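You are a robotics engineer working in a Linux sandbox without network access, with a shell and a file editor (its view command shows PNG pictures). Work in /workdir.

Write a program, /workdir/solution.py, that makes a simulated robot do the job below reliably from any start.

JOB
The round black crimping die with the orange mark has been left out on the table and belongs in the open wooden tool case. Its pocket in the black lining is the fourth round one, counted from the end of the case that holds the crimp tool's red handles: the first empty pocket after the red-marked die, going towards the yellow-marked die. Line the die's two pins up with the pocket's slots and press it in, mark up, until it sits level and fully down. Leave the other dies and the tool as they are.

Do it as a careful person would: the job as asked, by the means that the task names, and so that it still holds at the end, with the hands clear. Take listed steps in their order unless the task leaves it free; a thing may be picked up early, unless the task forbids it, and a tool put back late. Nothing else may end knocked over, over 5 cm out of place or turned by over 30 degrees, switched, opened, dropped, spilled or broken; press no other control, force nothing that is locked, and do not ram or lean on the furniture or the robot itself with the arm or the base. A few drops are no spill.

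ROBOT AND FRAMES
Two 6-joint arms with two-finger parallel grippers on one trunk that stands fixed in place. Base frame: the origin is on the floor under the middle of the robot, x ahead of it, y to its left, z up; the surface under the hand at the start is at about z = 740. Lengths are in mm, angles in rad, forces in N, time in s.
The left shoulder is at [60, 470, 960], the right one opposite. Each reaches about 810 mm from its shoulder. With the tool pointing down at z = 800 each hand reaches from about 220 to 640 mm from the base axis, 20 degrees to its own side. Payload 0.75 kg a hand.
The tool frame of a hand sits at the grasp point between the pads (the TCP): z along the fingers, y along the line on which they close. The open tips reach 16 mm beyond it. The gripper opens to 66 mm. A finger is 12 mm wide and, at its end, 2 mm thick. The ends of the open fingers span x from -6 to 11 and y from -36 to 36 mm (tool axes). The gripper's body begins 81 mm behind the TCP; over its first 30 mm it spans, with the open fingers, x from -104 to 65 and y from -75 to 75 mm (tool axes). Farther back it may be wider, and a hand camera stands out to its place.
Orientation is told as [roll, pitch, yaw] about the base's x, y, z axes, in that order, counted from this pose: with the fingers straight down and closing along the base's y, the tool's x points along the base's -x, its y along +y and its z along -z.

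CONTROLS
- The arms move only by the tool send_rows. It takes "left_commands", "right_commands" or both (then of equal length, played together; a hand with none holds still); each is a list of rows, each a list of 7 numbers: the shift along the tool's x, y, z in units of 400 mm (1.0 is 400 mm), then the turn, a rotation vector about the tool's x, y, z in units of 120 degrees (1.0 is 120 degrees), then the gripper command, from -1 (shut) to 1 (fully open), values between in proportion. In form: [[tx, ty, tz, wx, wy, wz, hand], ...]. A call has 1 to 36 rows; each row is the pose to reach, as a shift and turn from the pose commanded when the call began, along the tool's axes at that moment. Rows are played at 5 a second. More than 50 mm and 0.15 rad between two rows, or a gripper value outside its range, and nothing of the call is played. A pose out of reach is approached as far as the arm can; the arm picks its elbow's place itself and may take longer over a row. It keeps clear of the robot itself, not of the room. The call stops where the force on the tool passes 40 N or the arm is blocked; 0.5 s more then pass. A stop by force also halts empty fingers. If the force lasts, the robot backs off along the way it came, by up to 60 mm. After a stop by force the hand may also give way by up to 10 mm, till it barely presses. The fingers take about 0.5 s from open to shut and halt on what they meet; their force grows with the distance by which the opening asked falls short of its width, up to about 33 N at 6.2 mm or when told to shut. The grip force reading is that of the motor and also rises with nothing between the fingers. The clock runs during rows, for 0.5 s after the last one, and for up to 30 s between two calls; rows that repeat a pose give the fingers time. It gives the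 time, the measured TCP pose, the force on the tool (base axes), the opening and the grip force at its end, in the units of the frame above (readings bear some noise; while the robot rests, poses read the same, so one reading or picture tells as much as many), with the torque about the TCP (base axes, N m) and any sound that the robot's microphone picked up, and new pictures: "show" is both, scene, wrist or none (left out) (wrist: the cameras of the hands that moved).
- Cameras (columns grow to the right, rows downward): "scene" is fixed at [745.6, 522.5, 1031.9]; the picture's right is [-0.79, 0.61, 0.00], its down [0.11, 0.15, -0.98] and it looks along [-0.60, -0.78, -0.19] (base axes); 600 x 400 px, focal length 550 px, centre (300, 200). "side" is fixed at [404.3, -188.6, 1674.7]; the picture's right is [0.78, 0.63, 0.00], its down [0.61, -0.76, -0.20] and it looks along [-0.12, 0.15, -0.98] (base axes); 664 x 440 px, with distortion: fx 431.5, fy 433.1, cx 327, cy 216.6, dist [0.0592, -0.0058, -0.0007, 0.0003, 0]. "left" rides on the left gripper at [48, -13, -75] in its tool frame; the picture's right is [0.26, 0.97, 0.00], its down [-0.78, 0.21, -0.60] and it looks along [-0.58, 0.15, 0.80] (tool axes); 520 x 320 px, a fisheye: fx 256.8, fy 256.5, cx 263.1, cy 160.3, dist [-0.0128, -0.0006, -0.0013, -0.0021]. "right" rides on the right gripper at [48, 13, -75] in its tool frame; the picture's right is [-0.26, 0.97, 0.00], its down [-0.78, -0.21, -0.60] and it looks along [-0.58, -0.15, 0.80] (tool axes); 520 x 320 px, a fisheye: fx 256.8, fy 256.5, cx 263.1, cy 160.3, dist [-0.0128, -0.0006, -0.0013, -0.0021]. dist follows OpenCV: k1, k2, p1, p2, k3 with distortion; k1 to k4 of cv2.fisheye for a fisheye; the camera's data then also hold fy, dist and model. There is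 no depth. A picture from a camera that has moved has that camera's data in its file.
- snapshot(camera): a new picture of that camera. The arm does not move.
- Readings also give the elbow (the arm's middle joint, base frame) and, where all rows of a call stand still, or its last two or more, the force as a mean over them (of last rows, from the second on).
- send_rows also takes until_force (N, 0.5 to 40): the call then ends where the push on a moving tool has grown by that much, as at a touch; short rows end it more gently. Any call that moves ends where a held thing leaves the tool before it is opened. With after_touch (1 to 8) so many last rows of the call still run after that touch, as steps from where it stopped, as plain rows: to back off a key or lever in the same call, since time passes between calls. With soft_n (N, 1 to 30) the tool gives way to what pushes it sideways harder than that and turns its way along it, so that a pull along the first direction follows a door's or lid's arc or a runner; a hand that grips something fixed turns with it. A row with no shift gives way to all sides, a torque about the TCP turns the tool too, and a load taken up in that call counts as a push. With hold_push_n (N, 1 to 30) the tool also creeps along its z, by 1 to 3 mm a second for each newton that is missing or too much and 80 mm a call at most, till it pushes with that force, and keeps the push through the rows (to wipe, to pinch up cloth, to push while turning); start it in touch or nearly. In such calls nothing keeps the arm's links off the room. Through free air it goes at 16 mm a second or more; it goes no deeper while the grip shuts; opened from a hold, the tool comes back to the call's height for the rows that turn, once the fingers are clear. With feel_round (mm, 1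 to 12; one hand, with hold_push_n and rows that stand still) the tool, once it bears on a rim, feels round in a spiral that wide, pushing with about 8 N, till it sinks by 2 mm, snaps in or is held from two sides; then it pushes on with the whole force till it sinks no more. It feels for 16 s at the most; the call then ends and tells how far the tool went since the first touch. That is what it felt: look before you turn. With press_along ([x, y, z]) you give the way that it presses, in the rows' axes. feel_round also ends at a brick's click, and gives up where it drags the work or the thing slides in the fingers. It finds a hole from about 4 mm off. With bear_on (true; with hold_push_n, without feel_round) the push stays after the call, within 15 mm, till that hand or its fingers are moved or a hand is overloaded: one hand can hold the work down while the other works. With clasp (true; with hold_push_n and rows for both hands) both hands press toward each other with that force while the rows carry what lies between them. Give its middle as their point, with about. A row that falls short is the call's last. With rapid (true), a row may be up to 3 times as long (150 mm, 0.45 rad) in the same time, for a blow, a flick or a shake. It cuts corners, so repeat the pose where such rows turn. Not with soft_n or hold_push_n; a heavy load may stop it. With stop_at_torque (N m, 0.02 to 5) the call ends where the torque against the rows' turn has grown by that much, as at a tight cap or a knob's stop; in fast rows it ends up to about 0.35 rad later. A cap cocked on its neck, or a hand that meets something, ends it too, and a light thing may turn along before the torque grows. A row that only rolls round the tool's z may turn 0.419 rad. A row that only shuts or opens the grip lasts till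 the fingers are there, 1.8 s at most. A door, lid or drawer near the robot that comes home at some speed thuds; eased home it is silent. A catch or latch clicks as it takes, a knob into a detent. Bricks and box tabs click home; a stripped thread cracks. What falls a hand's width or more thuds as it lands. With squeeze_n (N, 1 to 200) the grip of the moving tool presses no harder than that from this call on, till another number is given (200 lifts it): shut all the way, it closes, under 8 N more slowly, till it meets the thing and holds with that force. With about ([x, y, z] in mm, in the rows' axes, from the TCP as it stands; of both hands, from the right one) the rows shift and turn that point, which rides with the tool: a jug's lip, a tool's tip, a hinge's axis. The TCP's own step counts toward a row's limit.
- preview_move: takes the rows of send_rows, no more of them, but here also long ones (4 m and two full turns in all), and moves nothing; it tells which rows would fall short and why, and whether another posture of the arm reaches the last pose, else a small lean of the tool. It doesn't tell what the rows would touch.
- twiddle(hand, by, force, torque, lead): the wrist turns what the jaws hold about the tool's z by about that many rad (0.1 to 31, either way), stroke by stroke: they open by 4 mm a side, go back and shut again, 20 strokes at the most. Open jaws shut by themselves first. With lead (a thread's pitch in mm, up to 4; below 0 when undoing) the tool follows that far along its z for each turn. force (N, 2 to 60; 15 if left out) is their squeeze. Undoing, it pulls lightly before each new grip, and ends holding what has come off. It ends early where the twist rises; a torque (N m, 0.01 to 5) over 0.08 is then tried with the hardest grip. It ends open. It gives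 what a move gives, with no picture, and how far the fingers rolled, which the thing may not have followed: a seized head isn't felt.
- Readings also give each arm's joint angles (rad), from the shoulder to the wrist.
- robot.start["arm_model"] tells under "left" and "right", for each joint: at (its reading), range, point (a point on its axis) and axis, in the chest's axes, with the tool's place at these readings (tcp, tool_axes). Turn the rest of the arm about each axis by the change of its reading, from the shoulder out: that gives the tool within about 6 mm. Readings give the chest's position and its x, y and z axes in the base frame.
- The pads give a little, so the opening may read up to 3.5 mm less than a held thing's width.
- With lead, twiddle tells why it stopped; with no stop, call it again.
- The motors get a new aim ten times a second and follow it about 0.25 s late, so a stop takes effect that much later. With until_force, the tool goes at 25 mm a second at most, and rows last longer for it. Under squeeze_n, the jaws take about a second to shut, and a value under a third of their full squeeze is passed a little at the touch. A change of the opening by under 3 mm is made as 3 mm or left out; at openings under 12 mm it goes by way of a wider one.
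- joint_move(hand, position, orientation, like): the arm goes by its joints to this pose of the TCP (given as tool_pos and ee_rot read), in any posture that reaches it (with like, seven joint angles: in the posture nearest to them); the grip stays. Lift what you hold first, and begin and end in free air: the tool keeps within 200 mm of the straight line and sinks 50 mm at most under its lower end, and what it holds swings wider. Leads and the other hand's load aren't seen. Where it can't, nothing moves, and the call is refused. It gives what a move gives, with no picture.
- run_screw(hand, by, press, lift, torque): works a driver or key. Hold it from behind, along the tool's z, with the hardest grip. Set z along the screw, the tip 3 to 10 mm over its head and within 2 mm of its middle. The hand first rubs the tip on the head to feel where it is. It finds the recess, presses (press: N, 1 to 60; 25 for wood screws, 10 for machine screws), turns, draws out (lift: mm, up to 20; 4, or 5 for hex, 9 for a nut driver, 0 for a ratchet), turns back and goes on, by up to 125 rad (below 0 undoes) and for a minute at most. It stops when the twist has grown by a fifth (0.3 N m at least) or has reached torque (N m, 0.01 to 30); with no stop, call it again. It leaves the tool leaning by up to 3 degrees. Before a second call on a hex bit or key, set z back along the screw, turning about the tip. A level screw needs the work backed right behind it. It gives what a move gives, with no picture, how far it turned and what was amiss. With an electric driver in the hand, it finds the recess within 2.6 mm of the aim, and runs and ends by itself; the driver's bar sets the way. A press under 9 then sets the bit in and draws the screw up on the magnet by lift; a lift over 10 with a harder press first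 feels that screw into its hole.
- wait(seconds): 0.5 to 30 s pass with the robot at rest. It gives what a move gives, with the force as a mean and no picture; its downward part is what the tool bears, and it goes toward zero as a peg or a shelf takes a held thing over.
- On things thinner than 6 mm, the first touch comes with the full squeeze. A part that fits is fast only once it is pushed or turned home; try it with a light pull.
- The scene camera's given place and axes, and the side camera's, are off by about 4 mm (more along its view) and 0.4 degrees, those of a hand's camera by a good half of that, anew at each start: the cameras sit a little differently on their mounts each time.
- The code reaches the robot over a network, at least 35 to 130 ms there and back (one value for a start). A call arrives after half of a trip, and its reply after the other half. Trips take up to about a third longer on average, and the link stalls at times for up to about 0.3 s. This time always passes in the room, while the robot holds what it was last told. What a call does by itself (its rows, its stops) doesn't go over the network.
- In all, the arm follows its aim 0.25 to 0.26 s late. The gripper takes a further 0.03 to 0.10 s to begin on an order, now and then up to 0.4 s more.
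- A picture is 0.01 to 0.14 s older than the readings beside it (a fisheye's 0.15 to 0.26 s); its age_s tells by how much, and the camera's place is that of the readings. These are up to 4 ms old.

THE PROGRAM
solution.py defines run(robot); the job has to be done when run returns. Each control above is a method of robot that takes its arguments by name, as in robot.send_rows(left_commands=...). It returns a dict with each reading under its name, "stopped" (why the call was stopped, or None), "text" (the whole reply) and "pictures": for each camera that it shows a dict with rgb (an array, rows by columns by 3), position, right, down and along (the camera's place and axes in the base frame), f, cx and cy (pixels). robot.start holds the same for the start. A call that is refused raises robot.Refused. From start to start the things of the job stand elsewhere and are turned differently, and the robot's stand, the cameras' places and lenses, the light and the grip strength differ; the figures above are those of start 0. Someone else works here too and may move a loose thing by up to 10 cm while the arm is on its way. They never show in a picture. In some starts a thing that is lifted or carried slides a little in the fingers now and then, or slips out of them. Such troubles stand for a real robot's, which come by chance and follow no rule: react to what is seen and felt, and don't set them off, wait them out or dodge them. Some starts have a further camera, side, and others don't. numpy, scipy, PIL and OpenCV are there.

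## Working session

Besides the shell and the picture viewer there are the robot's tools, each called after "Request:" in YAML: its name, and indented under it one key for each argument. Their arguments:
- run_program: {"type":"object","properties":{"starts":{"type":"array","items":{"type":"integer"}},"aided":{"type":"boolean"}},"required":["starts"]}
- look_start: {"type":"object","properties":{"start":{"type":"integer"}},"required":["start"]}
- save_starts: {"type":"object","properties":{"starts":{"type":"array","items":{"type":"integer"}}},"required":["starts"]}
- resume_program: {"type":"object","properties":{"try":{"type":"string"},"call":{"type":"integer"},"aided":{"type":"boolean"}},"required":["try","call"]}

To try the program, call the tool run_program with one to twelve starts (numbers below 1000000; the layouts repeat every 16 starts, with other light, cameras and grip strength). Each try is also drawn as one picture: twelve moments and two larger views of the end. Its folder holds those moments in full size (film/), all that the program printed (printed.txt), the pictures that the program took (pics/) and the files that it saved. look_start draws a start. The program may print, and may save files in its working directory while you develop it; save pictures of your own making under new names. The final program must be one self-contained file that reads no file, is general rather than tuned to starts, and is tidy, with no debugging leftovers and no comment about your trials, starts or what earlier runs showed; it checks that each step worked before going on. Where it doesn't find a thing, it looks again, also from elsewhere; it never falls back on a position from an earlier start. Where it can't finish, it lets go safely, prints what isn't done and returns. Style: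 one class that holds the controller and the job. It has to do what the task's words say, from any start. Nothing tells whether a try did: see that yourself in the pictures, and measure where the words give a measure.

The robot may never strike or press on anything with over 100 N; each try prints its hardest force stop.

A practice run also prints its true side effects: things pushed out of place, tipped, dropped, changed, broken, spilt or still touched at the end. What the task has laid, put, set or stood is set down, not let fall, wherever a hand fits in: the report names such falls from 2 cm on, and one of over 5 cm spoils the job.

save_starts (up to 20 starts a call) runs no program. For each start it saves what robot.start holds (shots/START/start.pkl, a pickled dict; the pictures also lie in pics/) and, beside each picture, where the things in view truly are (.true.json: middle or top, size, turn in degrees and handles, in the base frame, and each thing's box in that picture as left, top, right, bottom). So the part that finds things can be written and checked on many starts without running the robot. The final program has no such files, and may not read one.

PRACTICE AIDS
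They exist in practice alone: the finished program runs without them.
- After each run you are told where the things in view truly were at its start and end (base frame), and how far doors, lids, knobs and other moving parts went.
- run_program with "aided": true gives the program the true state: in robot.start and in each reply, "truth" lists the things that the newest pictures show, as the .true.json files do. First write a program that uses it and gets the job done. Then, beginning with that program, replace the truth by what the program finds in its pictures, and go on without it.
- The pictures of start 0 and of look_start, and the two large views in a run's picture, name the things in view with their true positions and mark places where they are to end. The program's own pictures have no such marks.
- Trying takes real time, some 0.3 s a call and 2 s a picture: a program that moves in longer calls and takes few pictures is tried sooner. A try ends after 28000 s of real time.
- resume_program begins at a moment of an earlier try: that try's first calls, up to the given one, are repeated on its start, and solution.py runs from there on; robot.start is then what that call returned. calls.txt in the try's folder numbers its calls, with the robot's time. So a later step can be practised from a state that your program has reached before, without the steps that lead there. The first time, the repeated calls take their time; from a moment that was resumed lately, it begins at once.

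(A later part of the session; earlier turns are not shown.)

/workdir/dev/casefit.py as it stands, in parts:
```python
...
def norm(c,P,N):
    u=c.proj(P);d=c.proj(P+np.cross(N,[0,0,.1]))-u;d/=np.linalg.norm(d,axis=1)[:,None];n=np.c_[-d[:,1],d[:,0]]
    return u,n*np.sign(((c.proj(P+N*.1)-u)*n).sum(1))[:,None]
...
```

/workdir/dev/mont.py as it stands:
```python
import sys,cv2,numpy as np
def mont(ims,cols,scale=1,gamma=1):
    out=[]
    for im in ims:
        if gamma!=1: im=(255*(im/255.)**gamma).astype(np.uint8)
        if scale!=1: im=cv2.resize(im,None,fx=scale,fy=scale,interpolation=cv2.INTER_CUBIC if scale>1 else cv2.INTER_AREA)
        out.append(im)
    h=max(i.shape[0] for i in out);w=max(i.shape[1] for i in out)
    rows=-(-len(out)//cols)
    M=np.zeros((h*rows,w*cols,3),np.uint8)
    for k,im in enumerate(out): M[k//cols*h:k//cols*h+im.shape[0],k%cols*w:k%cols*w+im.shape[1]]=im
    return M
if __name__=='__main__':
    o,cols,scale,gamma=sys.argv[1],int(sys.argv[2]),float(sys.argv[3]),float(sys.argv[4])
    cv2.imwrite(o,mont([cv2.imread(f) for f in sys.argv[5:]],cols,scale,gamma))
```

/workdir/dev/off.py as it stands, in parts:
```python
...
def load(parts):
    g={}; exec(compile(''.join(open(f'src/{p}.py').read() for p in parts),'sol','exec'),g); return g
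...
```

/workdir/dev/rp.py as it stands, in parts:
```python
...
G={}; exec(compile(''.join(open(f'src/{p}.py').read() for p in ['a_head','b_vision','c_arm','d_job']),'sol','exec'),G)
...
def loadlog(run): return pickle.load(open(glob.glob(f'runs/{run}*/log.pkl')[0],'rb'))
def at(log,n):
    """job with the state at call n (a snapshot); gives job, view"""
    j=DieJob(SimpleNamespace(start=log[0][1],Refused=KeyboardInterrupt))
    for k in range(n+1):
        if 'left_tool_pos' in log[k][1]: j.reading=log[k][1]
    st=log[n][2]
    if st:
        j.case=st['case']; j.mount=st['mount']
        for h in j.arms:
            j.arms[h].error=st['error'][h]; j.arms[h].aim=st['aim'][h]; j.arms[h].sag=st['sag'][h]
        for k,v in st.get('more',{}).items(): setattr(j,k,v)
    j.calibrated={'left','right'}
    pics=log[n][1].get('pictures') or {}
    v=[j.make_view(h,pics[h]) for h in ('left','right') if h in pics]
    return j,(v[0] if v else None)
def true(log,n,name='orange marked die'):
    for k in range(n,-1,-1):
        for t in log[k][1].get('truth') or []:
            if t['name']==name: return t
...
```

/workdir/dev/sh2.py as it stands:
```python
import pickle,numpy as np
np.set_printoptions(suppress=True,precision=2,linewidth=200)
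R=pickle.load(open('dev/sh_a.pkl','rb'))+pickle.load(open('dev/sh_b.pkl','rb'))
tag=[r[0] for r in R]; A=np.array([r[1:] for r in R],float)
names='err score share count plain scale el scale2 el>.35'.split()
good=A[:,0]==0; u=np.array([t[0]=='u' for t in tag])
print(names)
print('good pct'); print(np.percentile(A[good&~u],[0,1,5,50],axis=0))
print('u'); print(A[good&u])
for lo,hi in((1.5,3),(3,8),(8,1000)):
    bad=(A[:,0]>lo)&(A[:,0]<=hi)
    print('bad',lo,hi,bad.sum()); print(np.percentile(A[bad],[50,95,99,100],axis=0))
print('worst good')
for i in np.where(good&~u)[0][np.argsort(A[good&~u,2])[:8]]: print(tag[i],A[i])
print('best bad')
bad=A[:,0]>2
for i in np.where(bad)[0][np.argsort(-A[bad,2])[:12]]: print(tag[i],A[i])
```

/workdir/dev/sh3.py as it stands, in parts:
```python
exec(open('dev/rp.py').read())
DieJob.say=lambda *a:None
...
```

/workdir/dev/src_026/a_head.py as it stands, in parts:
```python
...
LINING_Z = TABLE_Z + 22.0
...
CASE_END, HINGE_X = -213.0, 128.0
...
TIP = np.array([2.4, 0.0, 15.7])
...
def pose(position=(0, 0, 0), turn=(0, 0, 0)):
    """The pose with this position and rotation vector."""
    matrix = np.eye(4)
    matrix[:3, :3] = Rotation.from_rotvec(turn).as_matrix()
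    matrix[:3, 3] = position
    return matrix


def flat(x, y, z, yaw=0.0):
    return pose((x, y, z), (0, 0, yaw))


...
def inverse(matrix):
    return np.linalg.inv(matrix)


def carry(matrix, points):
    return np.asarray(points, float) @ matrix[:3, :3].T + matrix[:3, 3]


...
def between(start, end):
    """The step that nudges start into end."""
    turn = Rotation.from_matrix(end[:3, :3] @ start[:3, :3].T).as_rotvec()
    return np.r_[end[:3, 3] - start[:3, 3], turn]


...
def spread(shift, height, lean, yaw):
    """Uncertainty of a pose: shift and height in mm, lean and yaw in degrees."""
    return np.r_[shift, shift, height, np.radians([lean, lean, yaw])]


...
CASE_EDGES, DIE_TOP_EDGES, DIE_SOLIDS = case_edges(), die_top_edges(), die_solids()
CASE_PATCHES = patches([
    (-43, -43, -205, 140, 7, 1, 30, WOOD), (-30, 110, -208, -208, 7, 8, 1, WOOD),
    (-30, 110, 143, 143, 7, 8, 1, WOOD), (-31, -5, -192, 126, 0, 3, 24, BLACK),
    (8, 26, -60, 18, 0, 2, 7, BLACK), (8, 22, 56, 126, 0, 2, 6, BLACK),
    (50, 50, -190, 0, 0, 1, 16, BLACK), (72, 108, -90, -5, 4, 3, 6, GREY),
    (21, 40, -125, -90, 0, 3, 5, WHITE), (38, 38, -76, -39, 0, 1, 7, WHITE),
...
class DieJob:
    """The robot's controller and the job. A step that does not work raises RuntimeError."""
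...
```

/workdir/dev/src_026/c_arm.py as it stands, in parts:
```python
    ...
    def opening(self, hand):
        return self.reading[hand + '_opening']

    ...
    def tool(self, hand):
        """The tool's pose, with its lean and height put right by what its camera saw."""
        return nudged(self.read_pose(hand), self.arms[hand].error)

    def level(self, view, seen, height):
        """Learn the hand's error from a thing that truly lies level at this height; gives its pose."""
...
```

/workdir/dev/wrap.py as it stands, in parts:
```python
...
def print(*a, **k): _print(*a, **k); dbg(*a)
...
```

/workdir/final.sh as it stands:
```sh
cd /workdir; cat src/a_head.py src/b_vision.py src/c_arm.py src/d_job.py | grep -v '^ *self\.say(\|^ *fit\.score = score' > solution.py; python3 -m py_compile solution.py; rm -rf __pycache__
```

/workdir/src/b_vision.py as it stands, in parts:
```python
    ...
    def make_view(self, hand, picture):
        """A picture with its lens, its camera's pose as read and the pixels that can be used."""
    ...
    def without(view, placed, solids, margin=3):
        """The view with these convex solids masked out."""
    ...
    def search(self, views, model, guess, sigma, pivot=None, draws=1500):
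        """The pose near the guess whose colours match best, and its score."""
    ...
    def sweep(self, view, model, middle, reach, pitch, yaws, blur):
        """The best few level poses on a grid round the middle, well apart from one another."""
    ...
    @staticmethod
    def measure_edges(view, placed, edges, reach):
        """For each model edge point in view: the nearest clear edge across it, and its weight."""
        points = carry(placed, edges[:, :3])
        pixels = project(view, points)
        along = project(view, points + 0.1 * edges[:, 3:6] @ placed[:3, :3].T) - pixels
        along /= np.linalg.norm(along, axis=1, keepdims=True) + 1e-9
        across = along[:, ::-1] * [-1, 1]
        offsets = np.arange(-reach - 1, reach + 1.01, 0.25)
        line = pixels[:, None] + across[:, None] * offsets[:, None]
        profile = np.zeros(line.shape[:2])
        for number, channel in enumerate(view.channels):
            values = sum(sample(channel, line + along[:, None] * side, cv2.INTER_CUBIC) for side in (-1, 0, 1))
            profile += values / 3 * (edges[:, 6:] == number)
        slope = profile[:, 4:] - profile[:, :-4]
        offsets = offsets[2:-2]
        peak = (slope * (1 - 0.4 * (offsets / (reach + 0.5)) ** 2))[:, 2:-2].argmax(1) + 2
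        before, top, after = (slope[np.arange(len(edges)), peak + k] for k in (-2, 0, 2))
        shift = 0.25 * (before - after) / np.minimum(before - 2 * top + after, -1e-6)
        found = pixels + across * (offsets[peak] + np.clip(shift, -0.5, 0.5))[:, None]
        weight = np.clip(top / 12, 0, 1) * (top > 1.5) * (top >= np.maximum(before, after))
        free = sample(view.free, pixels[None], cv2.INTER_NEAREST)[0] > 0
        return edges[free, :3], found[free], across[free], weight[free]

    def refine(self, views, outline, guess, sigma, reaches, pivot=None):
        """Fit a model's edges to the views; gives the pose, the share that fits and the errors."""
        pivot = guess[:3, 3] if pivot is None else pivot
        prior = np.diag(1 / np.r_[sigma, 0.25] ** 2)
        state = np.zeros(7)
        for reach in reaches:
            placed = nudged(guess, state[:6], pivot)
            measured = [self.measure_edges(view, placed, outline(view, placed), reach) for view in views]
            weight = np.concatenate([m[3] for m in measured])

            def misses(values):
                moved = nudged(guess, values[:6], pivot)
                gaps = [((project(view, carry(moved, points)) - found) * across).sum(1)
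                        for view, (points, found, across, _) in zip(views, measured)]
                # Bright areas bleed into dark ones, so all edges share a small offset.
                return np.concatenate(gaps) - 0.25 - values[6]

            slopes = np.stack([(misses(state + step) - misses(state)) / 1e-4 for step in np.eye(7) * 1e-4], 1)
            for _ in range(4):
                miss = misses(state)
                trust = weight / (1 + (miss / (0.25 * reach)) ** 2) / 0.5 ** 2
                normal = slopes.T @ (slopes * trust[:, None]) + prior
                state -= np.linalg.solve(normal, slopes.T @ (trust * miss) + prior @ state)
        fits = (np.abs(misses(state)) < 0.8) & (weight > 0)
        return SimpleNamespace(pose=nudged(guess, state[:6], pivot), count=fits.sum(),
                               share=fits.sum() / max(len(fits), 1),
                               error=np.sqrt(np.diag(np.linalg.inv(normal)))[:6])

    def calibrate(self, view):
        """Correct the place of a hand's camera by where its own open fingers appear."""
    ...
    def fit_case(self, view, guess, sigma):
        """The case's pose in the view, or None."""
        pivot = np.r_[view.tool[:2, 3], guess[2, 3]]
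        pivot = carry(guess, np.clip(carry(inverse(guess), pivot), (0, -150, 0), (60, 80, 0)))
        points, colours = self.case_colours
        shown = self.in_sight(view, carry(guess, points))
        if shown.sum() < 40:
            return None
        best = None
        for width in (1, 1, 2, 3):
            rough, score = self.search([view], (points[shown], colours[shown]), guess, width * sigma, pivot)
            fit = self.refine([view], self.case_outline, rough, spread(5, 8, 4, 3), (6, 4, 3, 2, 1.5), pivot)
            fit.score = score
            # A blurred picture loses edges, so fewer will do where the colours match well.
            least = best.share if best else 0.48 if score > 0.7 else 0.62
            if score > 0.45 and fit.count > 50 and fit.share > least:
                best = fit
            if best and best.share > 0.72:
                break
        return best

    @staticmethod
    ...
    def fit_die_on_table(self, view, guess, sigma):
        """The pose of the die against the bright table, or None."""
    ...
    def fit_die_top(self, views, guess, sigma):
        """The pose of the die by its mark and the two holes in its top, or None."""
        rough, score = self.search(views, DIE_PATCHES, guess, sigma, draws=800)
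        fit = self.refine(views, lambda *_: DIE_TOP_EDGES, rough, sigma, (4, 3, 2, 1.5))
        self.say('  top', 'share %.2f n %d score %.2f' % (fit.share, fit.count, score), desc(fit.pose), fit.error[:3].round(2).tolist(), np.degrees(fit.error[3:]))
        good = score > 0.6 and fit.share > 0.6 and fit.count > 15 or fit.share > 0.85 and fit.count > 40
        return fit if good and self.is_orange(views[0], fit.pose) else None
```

```bash
cd /workdir && cat > dev/sh4.py <<'EOF'
exec(open('dev/rp.py').read())
import re,textwrap,inspect
DieJob.say=lambda *a:None
src=open('src/b_vision.py').read()
body=textwrap.dedent(src[src.index('    def measure_edges'):src.index('    def refine')])
old="peak = (slope * (1 - 0.4 * (offsets / (reach + 0.5)) ** 2))[:, 2:-2].argmax(1) + 2"
new="crests = slope[:, 2:-2] * (slope[:, 2:-2] >= np.maximum(slope[:, :-4], slope[:, 4:]))\n    peak = (crests * (1 - 0.4 * (offsets[2:-2] / (reach + 0.5)) ** 2)).argmax(1) + 2"
assert old in body
exec(body,G); M0=G['measure_edges']; exec(body.replace(old,new),G); M1=G['measure_edges']
R0=DieJob.refine; calls=[]
def spy(self,views,outline,guess,sigma,reaches,pivot=None):
    DieJob.measure_edges=staticmethod(M1); b=R0(self,views,outline,guess,sigma,reaches,pivot)
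    DieJob.measure_edges=staticmethod(M0); a=R0(self,views,outline,guess,sigma,reaches,pivot)
    calls.append((a,b)); return a
DieJob.refine=spy
res=[]
def note(kind,tag,at_):
    if not calls: return
    a,b=calls[0]; d=carry(inverse(b.pose),at_(a))-carry(inverse(a.pose),at_(a))
    res.append((kind,tag,a.share,b.share,*d,*np.degrees(between(a.pose,b.pose)[3:]))); calls.clear()
for run in sys.argv[2:]:
    log=loadlog(run)
    for n,(name,rep,st) in enumerate(log[:-1]):
        if name!='snapshot' or n<14: continue
        j,v=at(log,n); h=v.hand; tag='%s:%d%s'%(run,n,h[0]); calls.clear()
        nxt=log[n+1][2]
        if not np.allclose(nxt['case'][h],j.case[h]):
            masked=v
            if h in j.held: masked=j.without(v,v.tool@j.held[h],DIE_SOLIDS)
            elif j.die is not None: masked=j.without(v,j.case[h]@j.die,DIE_SOLIDS)
            fit=j.fit_case(masked,j.case[h],spread(5,5,2,2)); note('case',tag,lambda a:carry(v.tool,TIP))
            if fit is None: continue
            if h in j.held:
                own = SimpleNamespace(**{**vars(v), 'camera': j.mount[h]})
                j.fit_die_top([own], j.held[h], np.r_[3, 0.5, 3, np.radians([0.7, 6, 0.7])]); note('held',tag,lambda a:a.pose[:3,3])
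            elif j.die is not None and j.die[1,3]>CASE_END and j.opening(h)>20 and abs(j.die[2,3])<.1:
                v.camera=inverse(fit.pose)@v.camera
                j.fit_die_top([v], j.die, spread(3, 0.05, 0.05, 4)); note('top',tag,lambda a:a.pose[:3,3])
        elif h=='right' and j.die is not None and not np.allclose(nxt['error'][h],j.arms[h].error):
            j.fit_die_on_table(v, j.case[h] @ j.die, spread(5, 5, 2, 4)); note('table',tag,lambda a:carry(v.tool,TIP))
pickle.dump(res,open(sys.argv[1],'wb'))
EOF
export OMP_NUM_THREADS=1 OPENBLAS_NUM_THREADS=1
python3 dev/sh4.py dev/sh_a.pkl 027_start2014 031_start3006 031_start3007 031_start3019 016_start20 &
python3 dev/sh4.py dev/sh_b.pkl 031_start3021 031_start3037 031_start3041 016_start29 016_start24; wait
python3 - <<'EOF'
import pickle,numpy as np
np.set_printoptions(suppress=True,precision=2,linewidth=200)
R=pickle.load(open('/workdir/dev/sh_a.pkl','rb'))+pickle.load(open('/workdir/dev/sh_b.pkl','rb'))
for k in('case','held','top','table'):
    r=[x for x in R if x[0]==k]; A=np.array([x[2:] for x in r])
    print(k,len(r)); print(np.percentile(A,[0,5,50,95,100],axis=0))
    print([(r[i][1],round(float(A[i,0]),2),round(float(A[i,1]),2)) for i in np.argsort(A[:,0])[:5]])
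EOF
```

```text
case 271
[[ 0.64  0.76 -0.12 -0.19 -0.21 -0.05 -0.23 -0.04]
 [ 0.69  0.81 -0.04 -0.03 -0.03 -0.02 -0.06 -0.01]
 [ 0.84  0.94 -0.    0.    0.    0.   -0.    0.  ]
 [ 0.97  0.99  0.02  0.05  0.04  0.03  0.02  0.02]
 [ 1.    1.    0.15  0.11  0.15  0.09  0.09  0.05]]
[('031_start3037:74l', 0.64, 0.96), ('031_start3006:100l', 0.65, 0.77), ('031_start3006:110l', 0.65, 0.77), ('031_start3006:118l', 0.67, 0.8), ('031_start3006:116l', 0.67, 0.82)]
held 102
[[ 0.68  0.84 -0.88 -0.37 -0.67 -0.13 -0.96 -0.27]
 [ 0.75  0.93 -0.24 -0.06 -0.22 -0.07 -0.37 -0.15]
 [ 0.88  0.98  0.    0.    0.    0.   -0.01 -0.03]
 [ 1.    1.    0.22  0.43  0.32  0.09  0.26  0.07]
 [ 1.    1.    0.41  0.88  0.48  0.23  1.19  0.16]]
[('031_start3007:37r', 0.68, 1.0), ('031_start3019:37r', 0.72, 1.0), ('031_start3006:120l', 0.74, 0.86), ('031_start3006:100l', 0.74, 0.86), ('027_start2014:51r', 0.75, 1.0)]
top 41
[[ 0.61  0.74 -0.07 -0.13 -0.   -0.   -0.   -0.56]
 [ 0.67  0.74 -0.05 -0.1   0.   -0.   -0.   -0.53]
 [ 0.84  0.91 -0.   -0.    0.   -0.    0.   -0.04]
 [ 0.95  1.    0.02  0.05  0.    0.    0.    0.28]
 [ 1.    1.    0.04  0.07  0.01  0.    0.    0.53]]
[('031_start3006:59l', 0.61, 0.84), ('031_start3021:104l', 0.61, 0.74), ('031_start3021:102l', 0.67, 0.82), ('031_start3006:47l', 0.67, 0.74), ('031_start3006:83l', 0.68, 0.79)]
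table 37
[[ 0.47  0.55 -0.33 -0.08 -0.12 -0.96 -0.35 -0.47]
 [ 0.52  0.71 -0.17 -0.06 -0.02 -0.3  -0.28 -0.08]
 [ 0.8   0.85  0.01  0.01  0.06  0.01 -0.01  0.  ]
 [ 0.99  1.    0.33  0.23  0.36  0.28  0.34  0.48]
 [ 1.    1.    0.59  0.65  0.52  0.65  1.13  1.02]]
[('027_start2014:38r', 0.47, 0.61), ('027_start2014:36r', 0.48, 0.55), ('031_start3019:19r', 0.53, 0.76), ('031_start3007:19r', 0.56, 0.8), ('031_start3019:22r', 0.58, 0.79)]
```

```bash
cd /workdir && cp dev/src_026/b_vision.py src/b_vision.py && cat > dev/cal2.py <<'EOF'
exec(open('dev/rp.py').read())
DieJob.say=lambda *a:None
R0=DieJob.refine; calls=[]
def spy(self,*a,**k):
    f=R0(self,*a,**k); calls.append(f); return f
DieJob.refine=spy
for run in '027_start2014 031_start3006 031_start3007 031_start3019 031_start3021 031_start3037 031_start3041 016_start29 016_start20'.split():
    log=loadlog(run); out=[]
    for n,(name,rep,st) in enumerate(log[:14]):
        if name!='snapshot': continue
        j,v=at(log,n); h=v.hand
        if not np.allclose(log[n+1][2]['mount'][h],j.mount[h]):
            j.calibrated=set(); m=j.mount[h][:3,3].copy(); ok=j.calibrate(v)
            out.append('%s %s share %.2f shift %s'%(h[0],ok,calls[-1].share,j.mount[h][:3,3]-m))
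    print(run,' | '.join(out))
EOF
echo before; python3 dev/cal2.py
python3 - <<'EOF'
p='/workdir/src/b_vision.py'; s=open(p).read()
old="""        peak = (slope * (1 - 0.4 * (offsets / (reach + 0.5)) ** 2))[:, 2:-2].argmax(1) + 2
"""
new="""        crests = slope[:, 2:-2] * (slope[:, 2:-2] >= np.maximum(slope[:, :-4], slope[:, 4:]))
        peak = (crests * (1 - 0.4 * (offsets[2:-2] / (reach + 0.5)) ** 2)).argmax(1) + 2
"""
assert old in s
open(p,'w').write(s.replace(old,new))
EOF
echo after; python3 dev/cal2.py; python3 dev/f14.py | awk '$2==1' | cut -c1-50 | uniq -w3
export OMP_NUM_THREADS=1 OPENBLAS_NUM_THREADS=1
python3 dev/sh1.py dev/sh_a.pkl u 027_start2014 016_start20 031_start3006 031_start3019 >/dev/null &
python3 dev/sh1.py dev/sh_b.pkl 016_start25 031_start3021 016_start29 031_start3037 > /dev/null; wait; python3 dev/sh2.py | cut -c1-75
```

```text
before
027_start2014 l True share 0.97 shift [-0.48  0.17  0.48] | r True share 1.00 shift [-1.31  1.52 -0.74]
031_start3006 l True share 0.89 shift [-4.61  0.72  5.3 ] | r True share 1.00 shift [-0.55  0.02 -0.15]
031_start3007 l True share 0.98 shift [ 2.52  1.4  -0.13] | r True share 1.00 shift [ 0.49 -0.22  0.52]
031_start3019 l True share 0.95 shift [-0.51  1.3   1.31] | r True share 1.00 shift [ 0.31  0.1  -2.9 ]
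031_start3021 l True share 0.85 shift [-0.24 -1.81 -3.56] | r True share 1.00 shift [-1.74  0.13  2.14]
031_start3037 l True share 0.95 shift [1.81 1.52 0.19] | r True share 1.00 shift [-1.44 -1.07 -2.38]
031_start3041 l True share 0.97 shift [ 2.   -0.19 -3.23] | r True share 1.00 shift [-0.55 -0.94  2.28]
016_start29 l True share 0.89 shift [-6.64 -0.93  1.58] | r True share 1.00 shift [ 1.9   1.14 -6.91]
016_start20 l True share 0.95 shift [ 0.15  0.46 -0.35] | r True share 1.00 shift [ 1.41 -0.48 -2.91]
after
027_start2014 l True share 0.97 shift [-0.48  0.16  0.48] | r True share 1.00 shift [-1.31  1.52 -0.73]
031_start3006 l True share 0.87 shift [-4.61  0.7   5.31] | r True share 1.00 shift [-0.55  0.02 -0.15]
031_start3007 l True share 0.98 shift [ 2.51  1.4  -0.14] | r True share 1.00 shift [ 0.49 -0.22  0.49]
031_start3019 l True share 0.97 shift [-0.51  1.29  1.31] | r True share 1.00 shift [ 0.31  0.1  -2.9 ]
031_start3021 l True share 0.85 shift [-0.23 -1.81 -3.58] | r True share 1.00 shift [-1.74  0.13  2.14]
031_start3037 l True share 0.95 shift [1.82 1.53 0.2 ] | r True share 1.00 shift [-1.44 -1.07 -2.38]
031_start3041 l True share 0.98 shift [ 2.01 -0.18 -3.21] | r True share 1.00 shift [-0.55 -0.94  2.28]
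016_start29 l True share 0.90 shift [-6.64 -0.93  1.57] | r True share 1.00 shift [ 1.9   1.14 -6.91]
016_start20 l True share 0.95 shift [ 0.15  0.47 -0.36] | r True share 1.00 shift [ 1.41 -0.48 -2.91]
039 1 855 score 0.79 share 0.89 count 223 [ 2.84  
042 1 877 score 0.78 share 0.96 count 241 [-0.63 -
045 1 905 score 0.78 share 0.94 count 258 [ 0.09  
089 1 855 score 0.80 share 0.93 count 231 [ 0.5   
092 1 873 score 0.79 share 0.94 count 238 [-0.39 -
095 1 890 score 0.78 share 0.91 count 247 [-0.16  
140 1 847 score 0.80 share 0.98 count 238 [ 0.11 -
143 1 875 score 0.78 share 0.97 count 247 [-0.16  
145 1 889 score 0.78 share 0.90 count 235 [ 0.21 -
148 1 900 score 0.78 share 0.95 count 263 [-0.14 -
['err', 'score', 'share', 'count', 'plain', 'scale', 'el', 'scale2', 'el>.3
good pct
[[  0.     0.73   0.76 129.     0.76   0.72   0.73   0.73   0.76]
 [  0.     0.73   0.78 134.54   0.78   0.74   0.75   0.74   0.77]
 [  0.     0.75   0.8  172.6    0.81   0.77   0.78   0.77   0.8 ]
 [  0.     0.88   0.95 278.     0.95   0.93   0.93   0.94   0.94]]
u
[[  0.     0.79   0.89 223.     0.91   0.94   0.93   0.96   0.93]
 [  0.     0.78   0.96 240.     0.96   0.96   0.96   0.96   0.97]
 [  0.     0.78   0.94 259.     0.94   0.96   0.95   0.97   0.98]
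 [  0.     0.8    0.93 232.     0.93   0.95   0.94   0.95   0.95]
 [  0.     0.79   0.94 238.     0.93   0.95   0.95   0.96   0.97]
 [  0.     0.78   0.91 247.     0.92   0.95   0.94   0.95   0.97]
 [  0.     0.8    0.98 239.     0.98   0.97   0.97   0.96   0.97]
 [  0.     0.78   0.97 248.     0.98   0.98   0.98   0.98   0.98]
 [  0.     0.78   0.9  235.     0.9    0.94   0.92   0.95   0.96]
 [  0.     0.78   0.96 265.     0.95   0.96   0.96   0.97   0.97]]
bad 1.5 3 23
[[  2.49   0.68   0.45 122.     0.45   0.45   0.46   0.45   0.45]
 [  2.89   0.84   0.64 198.9    0.64   0.63   0.63   0.63   0.64]
 [  2.94   0.86   0.68 217.38   0.68   0.68   0.68   0.67   0.68]
 [  2.95   0.87   0.69 222.     0.69   0.69   0.69   0.69   0.69]]
bad 3 8 204
[[  5.97   0.61   0.36 105.     0.36   0.36   0.36   0.36   0.36]
 [  7.62   0.82   0.57 201.7    0.58   0.56   0.57   0.56   0.58]
 [  7.92   0.85   0.68 229.73   0.69   0.66   0.68   0.69   0.69]
 [  7.96   0.89   0.77 269.     0.78   0.73   0.74   0.74   0.75]]
bad 8 1000 844
[[ 36.5    0.43   0.45 124.     0.45   0.44   0.45   0.44   0.46]
 [ 37.94   0.67   0.64 252.85   0.64   0.64   0.64   0.65   0.64]
 [ 38.86   0.75   0.71 280.     0.71   0.72   0.71   0.71   0.7 ]
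 [ 45.05   0.85   0.78 293.     0.76   0.76   0.75   0.76   0.75]]
worst good
031_start3006:110l [  0.     0.81   0.76 198.     0.78   0.75   0.76   0.74
031_start3006:98l [  0.     0.77   0.77 178.     0.78   0.74   0.75   0.74 
016_start25:59l [  0.     0.87   0.78 160.     0.79   0.75   0.76   0.78   
031_start3006:100l [  0.     0.78   0.78 179.     0.78   0.74   0.75   0.74
031_start3006:114l [  0.     0.8    0.78 199.     0.78   0.74   0.75   0.73
031_start3021:99l [  0.     0.73   0.78 244.     0.79   0.77   0.78   0.76 
031_start3006:120l [  0.     0.77   0.78 176.     0.79   0.74   0.75   0.74
016_start25:61l [  0.     0.87   0.78 160.     0.79   0.75   0.76   0.77   
best bad
031_start3006:118l [ 37.2    0.44   0.78 166.     0.76   0.76   0.75   0.75
016_start25:36r [  4.27   0.69   0.77 144.     0.78   0.73   0.74   0.74   
027_start2014:85l [ 37.37   0.44   0.76 188.     0.75   0.76   0.75   0.76 
031_start3006:120l [ 37.34   0.44   0.75 160.     0.75   0.74   0.74   0.74
031_start3006:100l [ 37.57   0.44   0.74 165.     0.75   0.75   0.75   0.75
031_start3019:68l [ 37.33   0.44   0.73 183.     0.71   0.73   0.72   0.73 
031_start3006:96l [ 37.24   0.44   0.73 156.     0.74   0.74   0.73   0.74 
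027_start2014:83l [ 37.25   0.43   0.72 196.     0.72   0.72   0.71   0.72 
031_start3006:106l [ 37.17   0.44   0.72 170.     0.7    0.69   0.69   0.7 
031_start3006:110l [ 37.11   0.44   0.71 164.     0.73   0.73   0.73   0.73
031_start3006:116l [ 37.18   0.43   0.7  152.     0.7    0.7    0.7    0.7 
031_start3021:120l [  5.72   0.83   0.7  230.     0.69   0.71   0.71   0.72
```

```bash
cd /workdir && cat > dev/sh5.py <<'EOF'
exec(open('dev/rp.py').read())
DieJob.say=lambda *a:None
rng=np.random.default_rng(2); res=[]
for run in sys.argv[2:]:
    log=loadlog(run)
    for n,(name,rep,st) in enumerate(log[:-1]):
        if name!='snapshot' or n<12 or rng.random()<.55: continue
        j,v=at(log,n); h=v.hand
        if h not in j.case or np.allclose(log[n+1][2]['case'][h],j.case[h]): continue
        masked=v
        if h in j.held: masked=j.without(v,v.tool@j.held[h],DIE_SOLIDS)
        good=j.fit_case(masked,j.case[h],spread(5,5,2,2))
        if good is None: print('no good',run,n); continue
        tip=carry(v.tool,TIP); res.append((run,n,h,0,0,good.score,good.share))
        for sh in ((0,37),(0,-37),rng.uniform(-60,60,2)):
            f=j.fit_case(masked,j.case[h]@flat(*sh,0),spread(5,5,2,2))
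            if f is not None:
                res.append((run,n,h,1,np.linalg.norm(carry(inverse(f.pose),tip)-carry(inverse(good.pose),tip)),f.score,f.share))
            else: res.append((run,n,h,1,-1,0,0))
pickle.dump(res,open(sys.argv[1],'wb'))
EOF
cat > dev/sh6.py <<'EOF'
exec(open('dev/rp.py').read())
DieJob.say=lambda *a:None
A=[]
for d in sorted(glob.glob('shots/*')):
    st=pickle.load(open(d+'/start.pkl','rb')); j=DieJob(SimpleNamespace(start=st,Refused=KeyboardInterrupt))
    view=j.make_view('left',st['pictures']['left'])
    g=j.sweep(view, CASE_PATCHES, np.array([450, 100, LINING_Z]), 260, 13,np.radians(np.arange(-40, 41, 8)), 3)
    fit=g and j.fit_case(view,g[0],spread(10,10,3,4))
    T=None
    for f in glob.glob(d+'/pics/*.true.json'):
        J=json.load(open(f)); J=J if isinstance(J,list) else J.get('things',J)
        for t in J:
            if t['name']=='fourth die pocket': T=t.get('centre') or t.get('top')
    if not fit: print(d,'none'); continue
    p=j.level(view,fit.pose,LINING_Z)
    A.append((fit.score,fit.share,np.hypot(*(p[:2,3]-T[:2])) if T else 0))
print(len(A)); print(np.percentile(A,[0,5,50,95,100],axis=0))
EOF
export OMP_NUM_THREADS=1 OPENBLAS_NUM_THREADS=1
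(python3 dev/sh5.py dev/sh_a.pkl 027_start2014 031_start3006 031_start3041; python3 dev/sh6.py) &
python3 dev/sh5.py dev/sh_b.pkl 016_start25 031_start3019 016_start29 031_start3007 016_start20; wait
cat > dev/sh7.py <<'EOF'
import pickle,numpy as np
np.set_printoptions(suppress=True,precision=2,linewidth=200)
R=pickle.load(open('/workdir/dev/sh_a.pkl','rb'))+pickle.load(open('/workdir/dev/sh_b.pkl','rb'))
A=np.array([r[3:] for r in R],float)
print('good',(A[:,0]==0).sum(),np.percentile(A[A[:,0]==0,2:],[0,5,50],axis=0).T)
S=A[A[:,0]==1]; print('shifted',len(S),'rejected',(S[:,1]<0).sum(),'found right',((S[:,1]>=0)&(S[:,1]<2)).sum(),'wrong',(S[:,1]>=2).sum())
for r in R:
    if r[4]>=2: print(r[:3],np.array(r[4:]))
EOF
python3 dev/sh7.py
```

```text
76
[[ 0.89  0.9   0.56]
 [ 0.9   0.93  1.66]
 [ 0.92  0.97  6.42]
 [ 0.93  0.99 14.22]
 [ 0.93  1.   18.05]]
good 108 [[0.68 0.72 0.86]
 [0.67 0.79 0.91]]
shifted 324 rejected 25 found right 297 wrong 2
('027_start2014', 85, 'left') [37.38  0.54  0.75]
('031_start3041', 47, 'right') [7.42 0.56 0.77]
```

```bash
cd /workdir && python3 - <<'EOF'
p='/workdir/src/b_vision.py'; s=open(p).read()
old=s[s.index("        best = None\n        for width in (1, 1, 2, 3):"):s.index("        return best\n")]
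new="""        best, rating = None, 0
        for width in (1, 1, 2, 3):
            rough, score = self.search([view], (points[shown], colours[shown]), guess, width * sigma, pivot)
            fit = self.refine([view], self.case_outline, rough, spread(5, 8, 4, 3), (6, 4, 3, 2, 1.5), pivot)
            fit.score = score
            if score > 0.55 and fit.count > 50 and fit.share > max(0.62, rating - score):
                best, rating = fit, score + fit.share
            # The pockets look alike, so a middling match calls for a wider search.
            if rating > 1.45:
                break
"""
open(p,'w').write(s.replace(old,new))
EOF
export OMP_NUM_THREADS=1 OPENBLAS_NUM_THREADS=1
python3 dev/sh5.py dev/sh_a.pkl 027_start2014 031_start3006 031_start3041 031_start3021 016_start24 &
python3 dev/sh5.py dev/sh_b.pkl 016_start25 031_start3019 016_start29 031_start3007 016_start20; wait; python3 dev/sh7.py; bash final.sh; diff solution.py dev/final_v2.py
```

```text
good 127 [[0.68 0.71 0.86]
 [0.67 0.78 0.91]]
shifted 381 rejected 33 found right 345 wrong 3
('031_start3021', 31, 'right') [14.09  0.7   0.63]
('031_start3021', 33, 'right') [14.1   0.69  0.66]
('031_start3021', 35, 'right') [15.07  0.69  0.68]
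457,458c457
<         crests = slope[:, 2:-2] * (slope[:, 2:-2] >= np.maximum(slope[:, :-4], slope[:, 4:]))
<         peak = (crests * (1 - 0.4 * (offsets[2:-2] / (reach + 0.5)) ** 2)).argmax(1) + 2
---
>         peak = (slope * (1 - 0.4 * (offsets / (reach + 0.5)) ** 2))[:, 2:-2].argmax(1) + 2
547c546
<         best, rating = None, 0
---
>         best = None
551,554c550,552
<             if score > 0.55 and fit.count > 50 and fit.share > max(0.62, rating - score):
<                 best, rating = fit, score + fit.share
<             # The pockets look alike, so a middling match calls for a wider search.
<             if rating > 1.45:
---
>             if score > 0.45 and fit.count > 50 and fit.share > (best.share if best else 0.62):
>                 best = fit
>             if best and best.share > 0.72:
```

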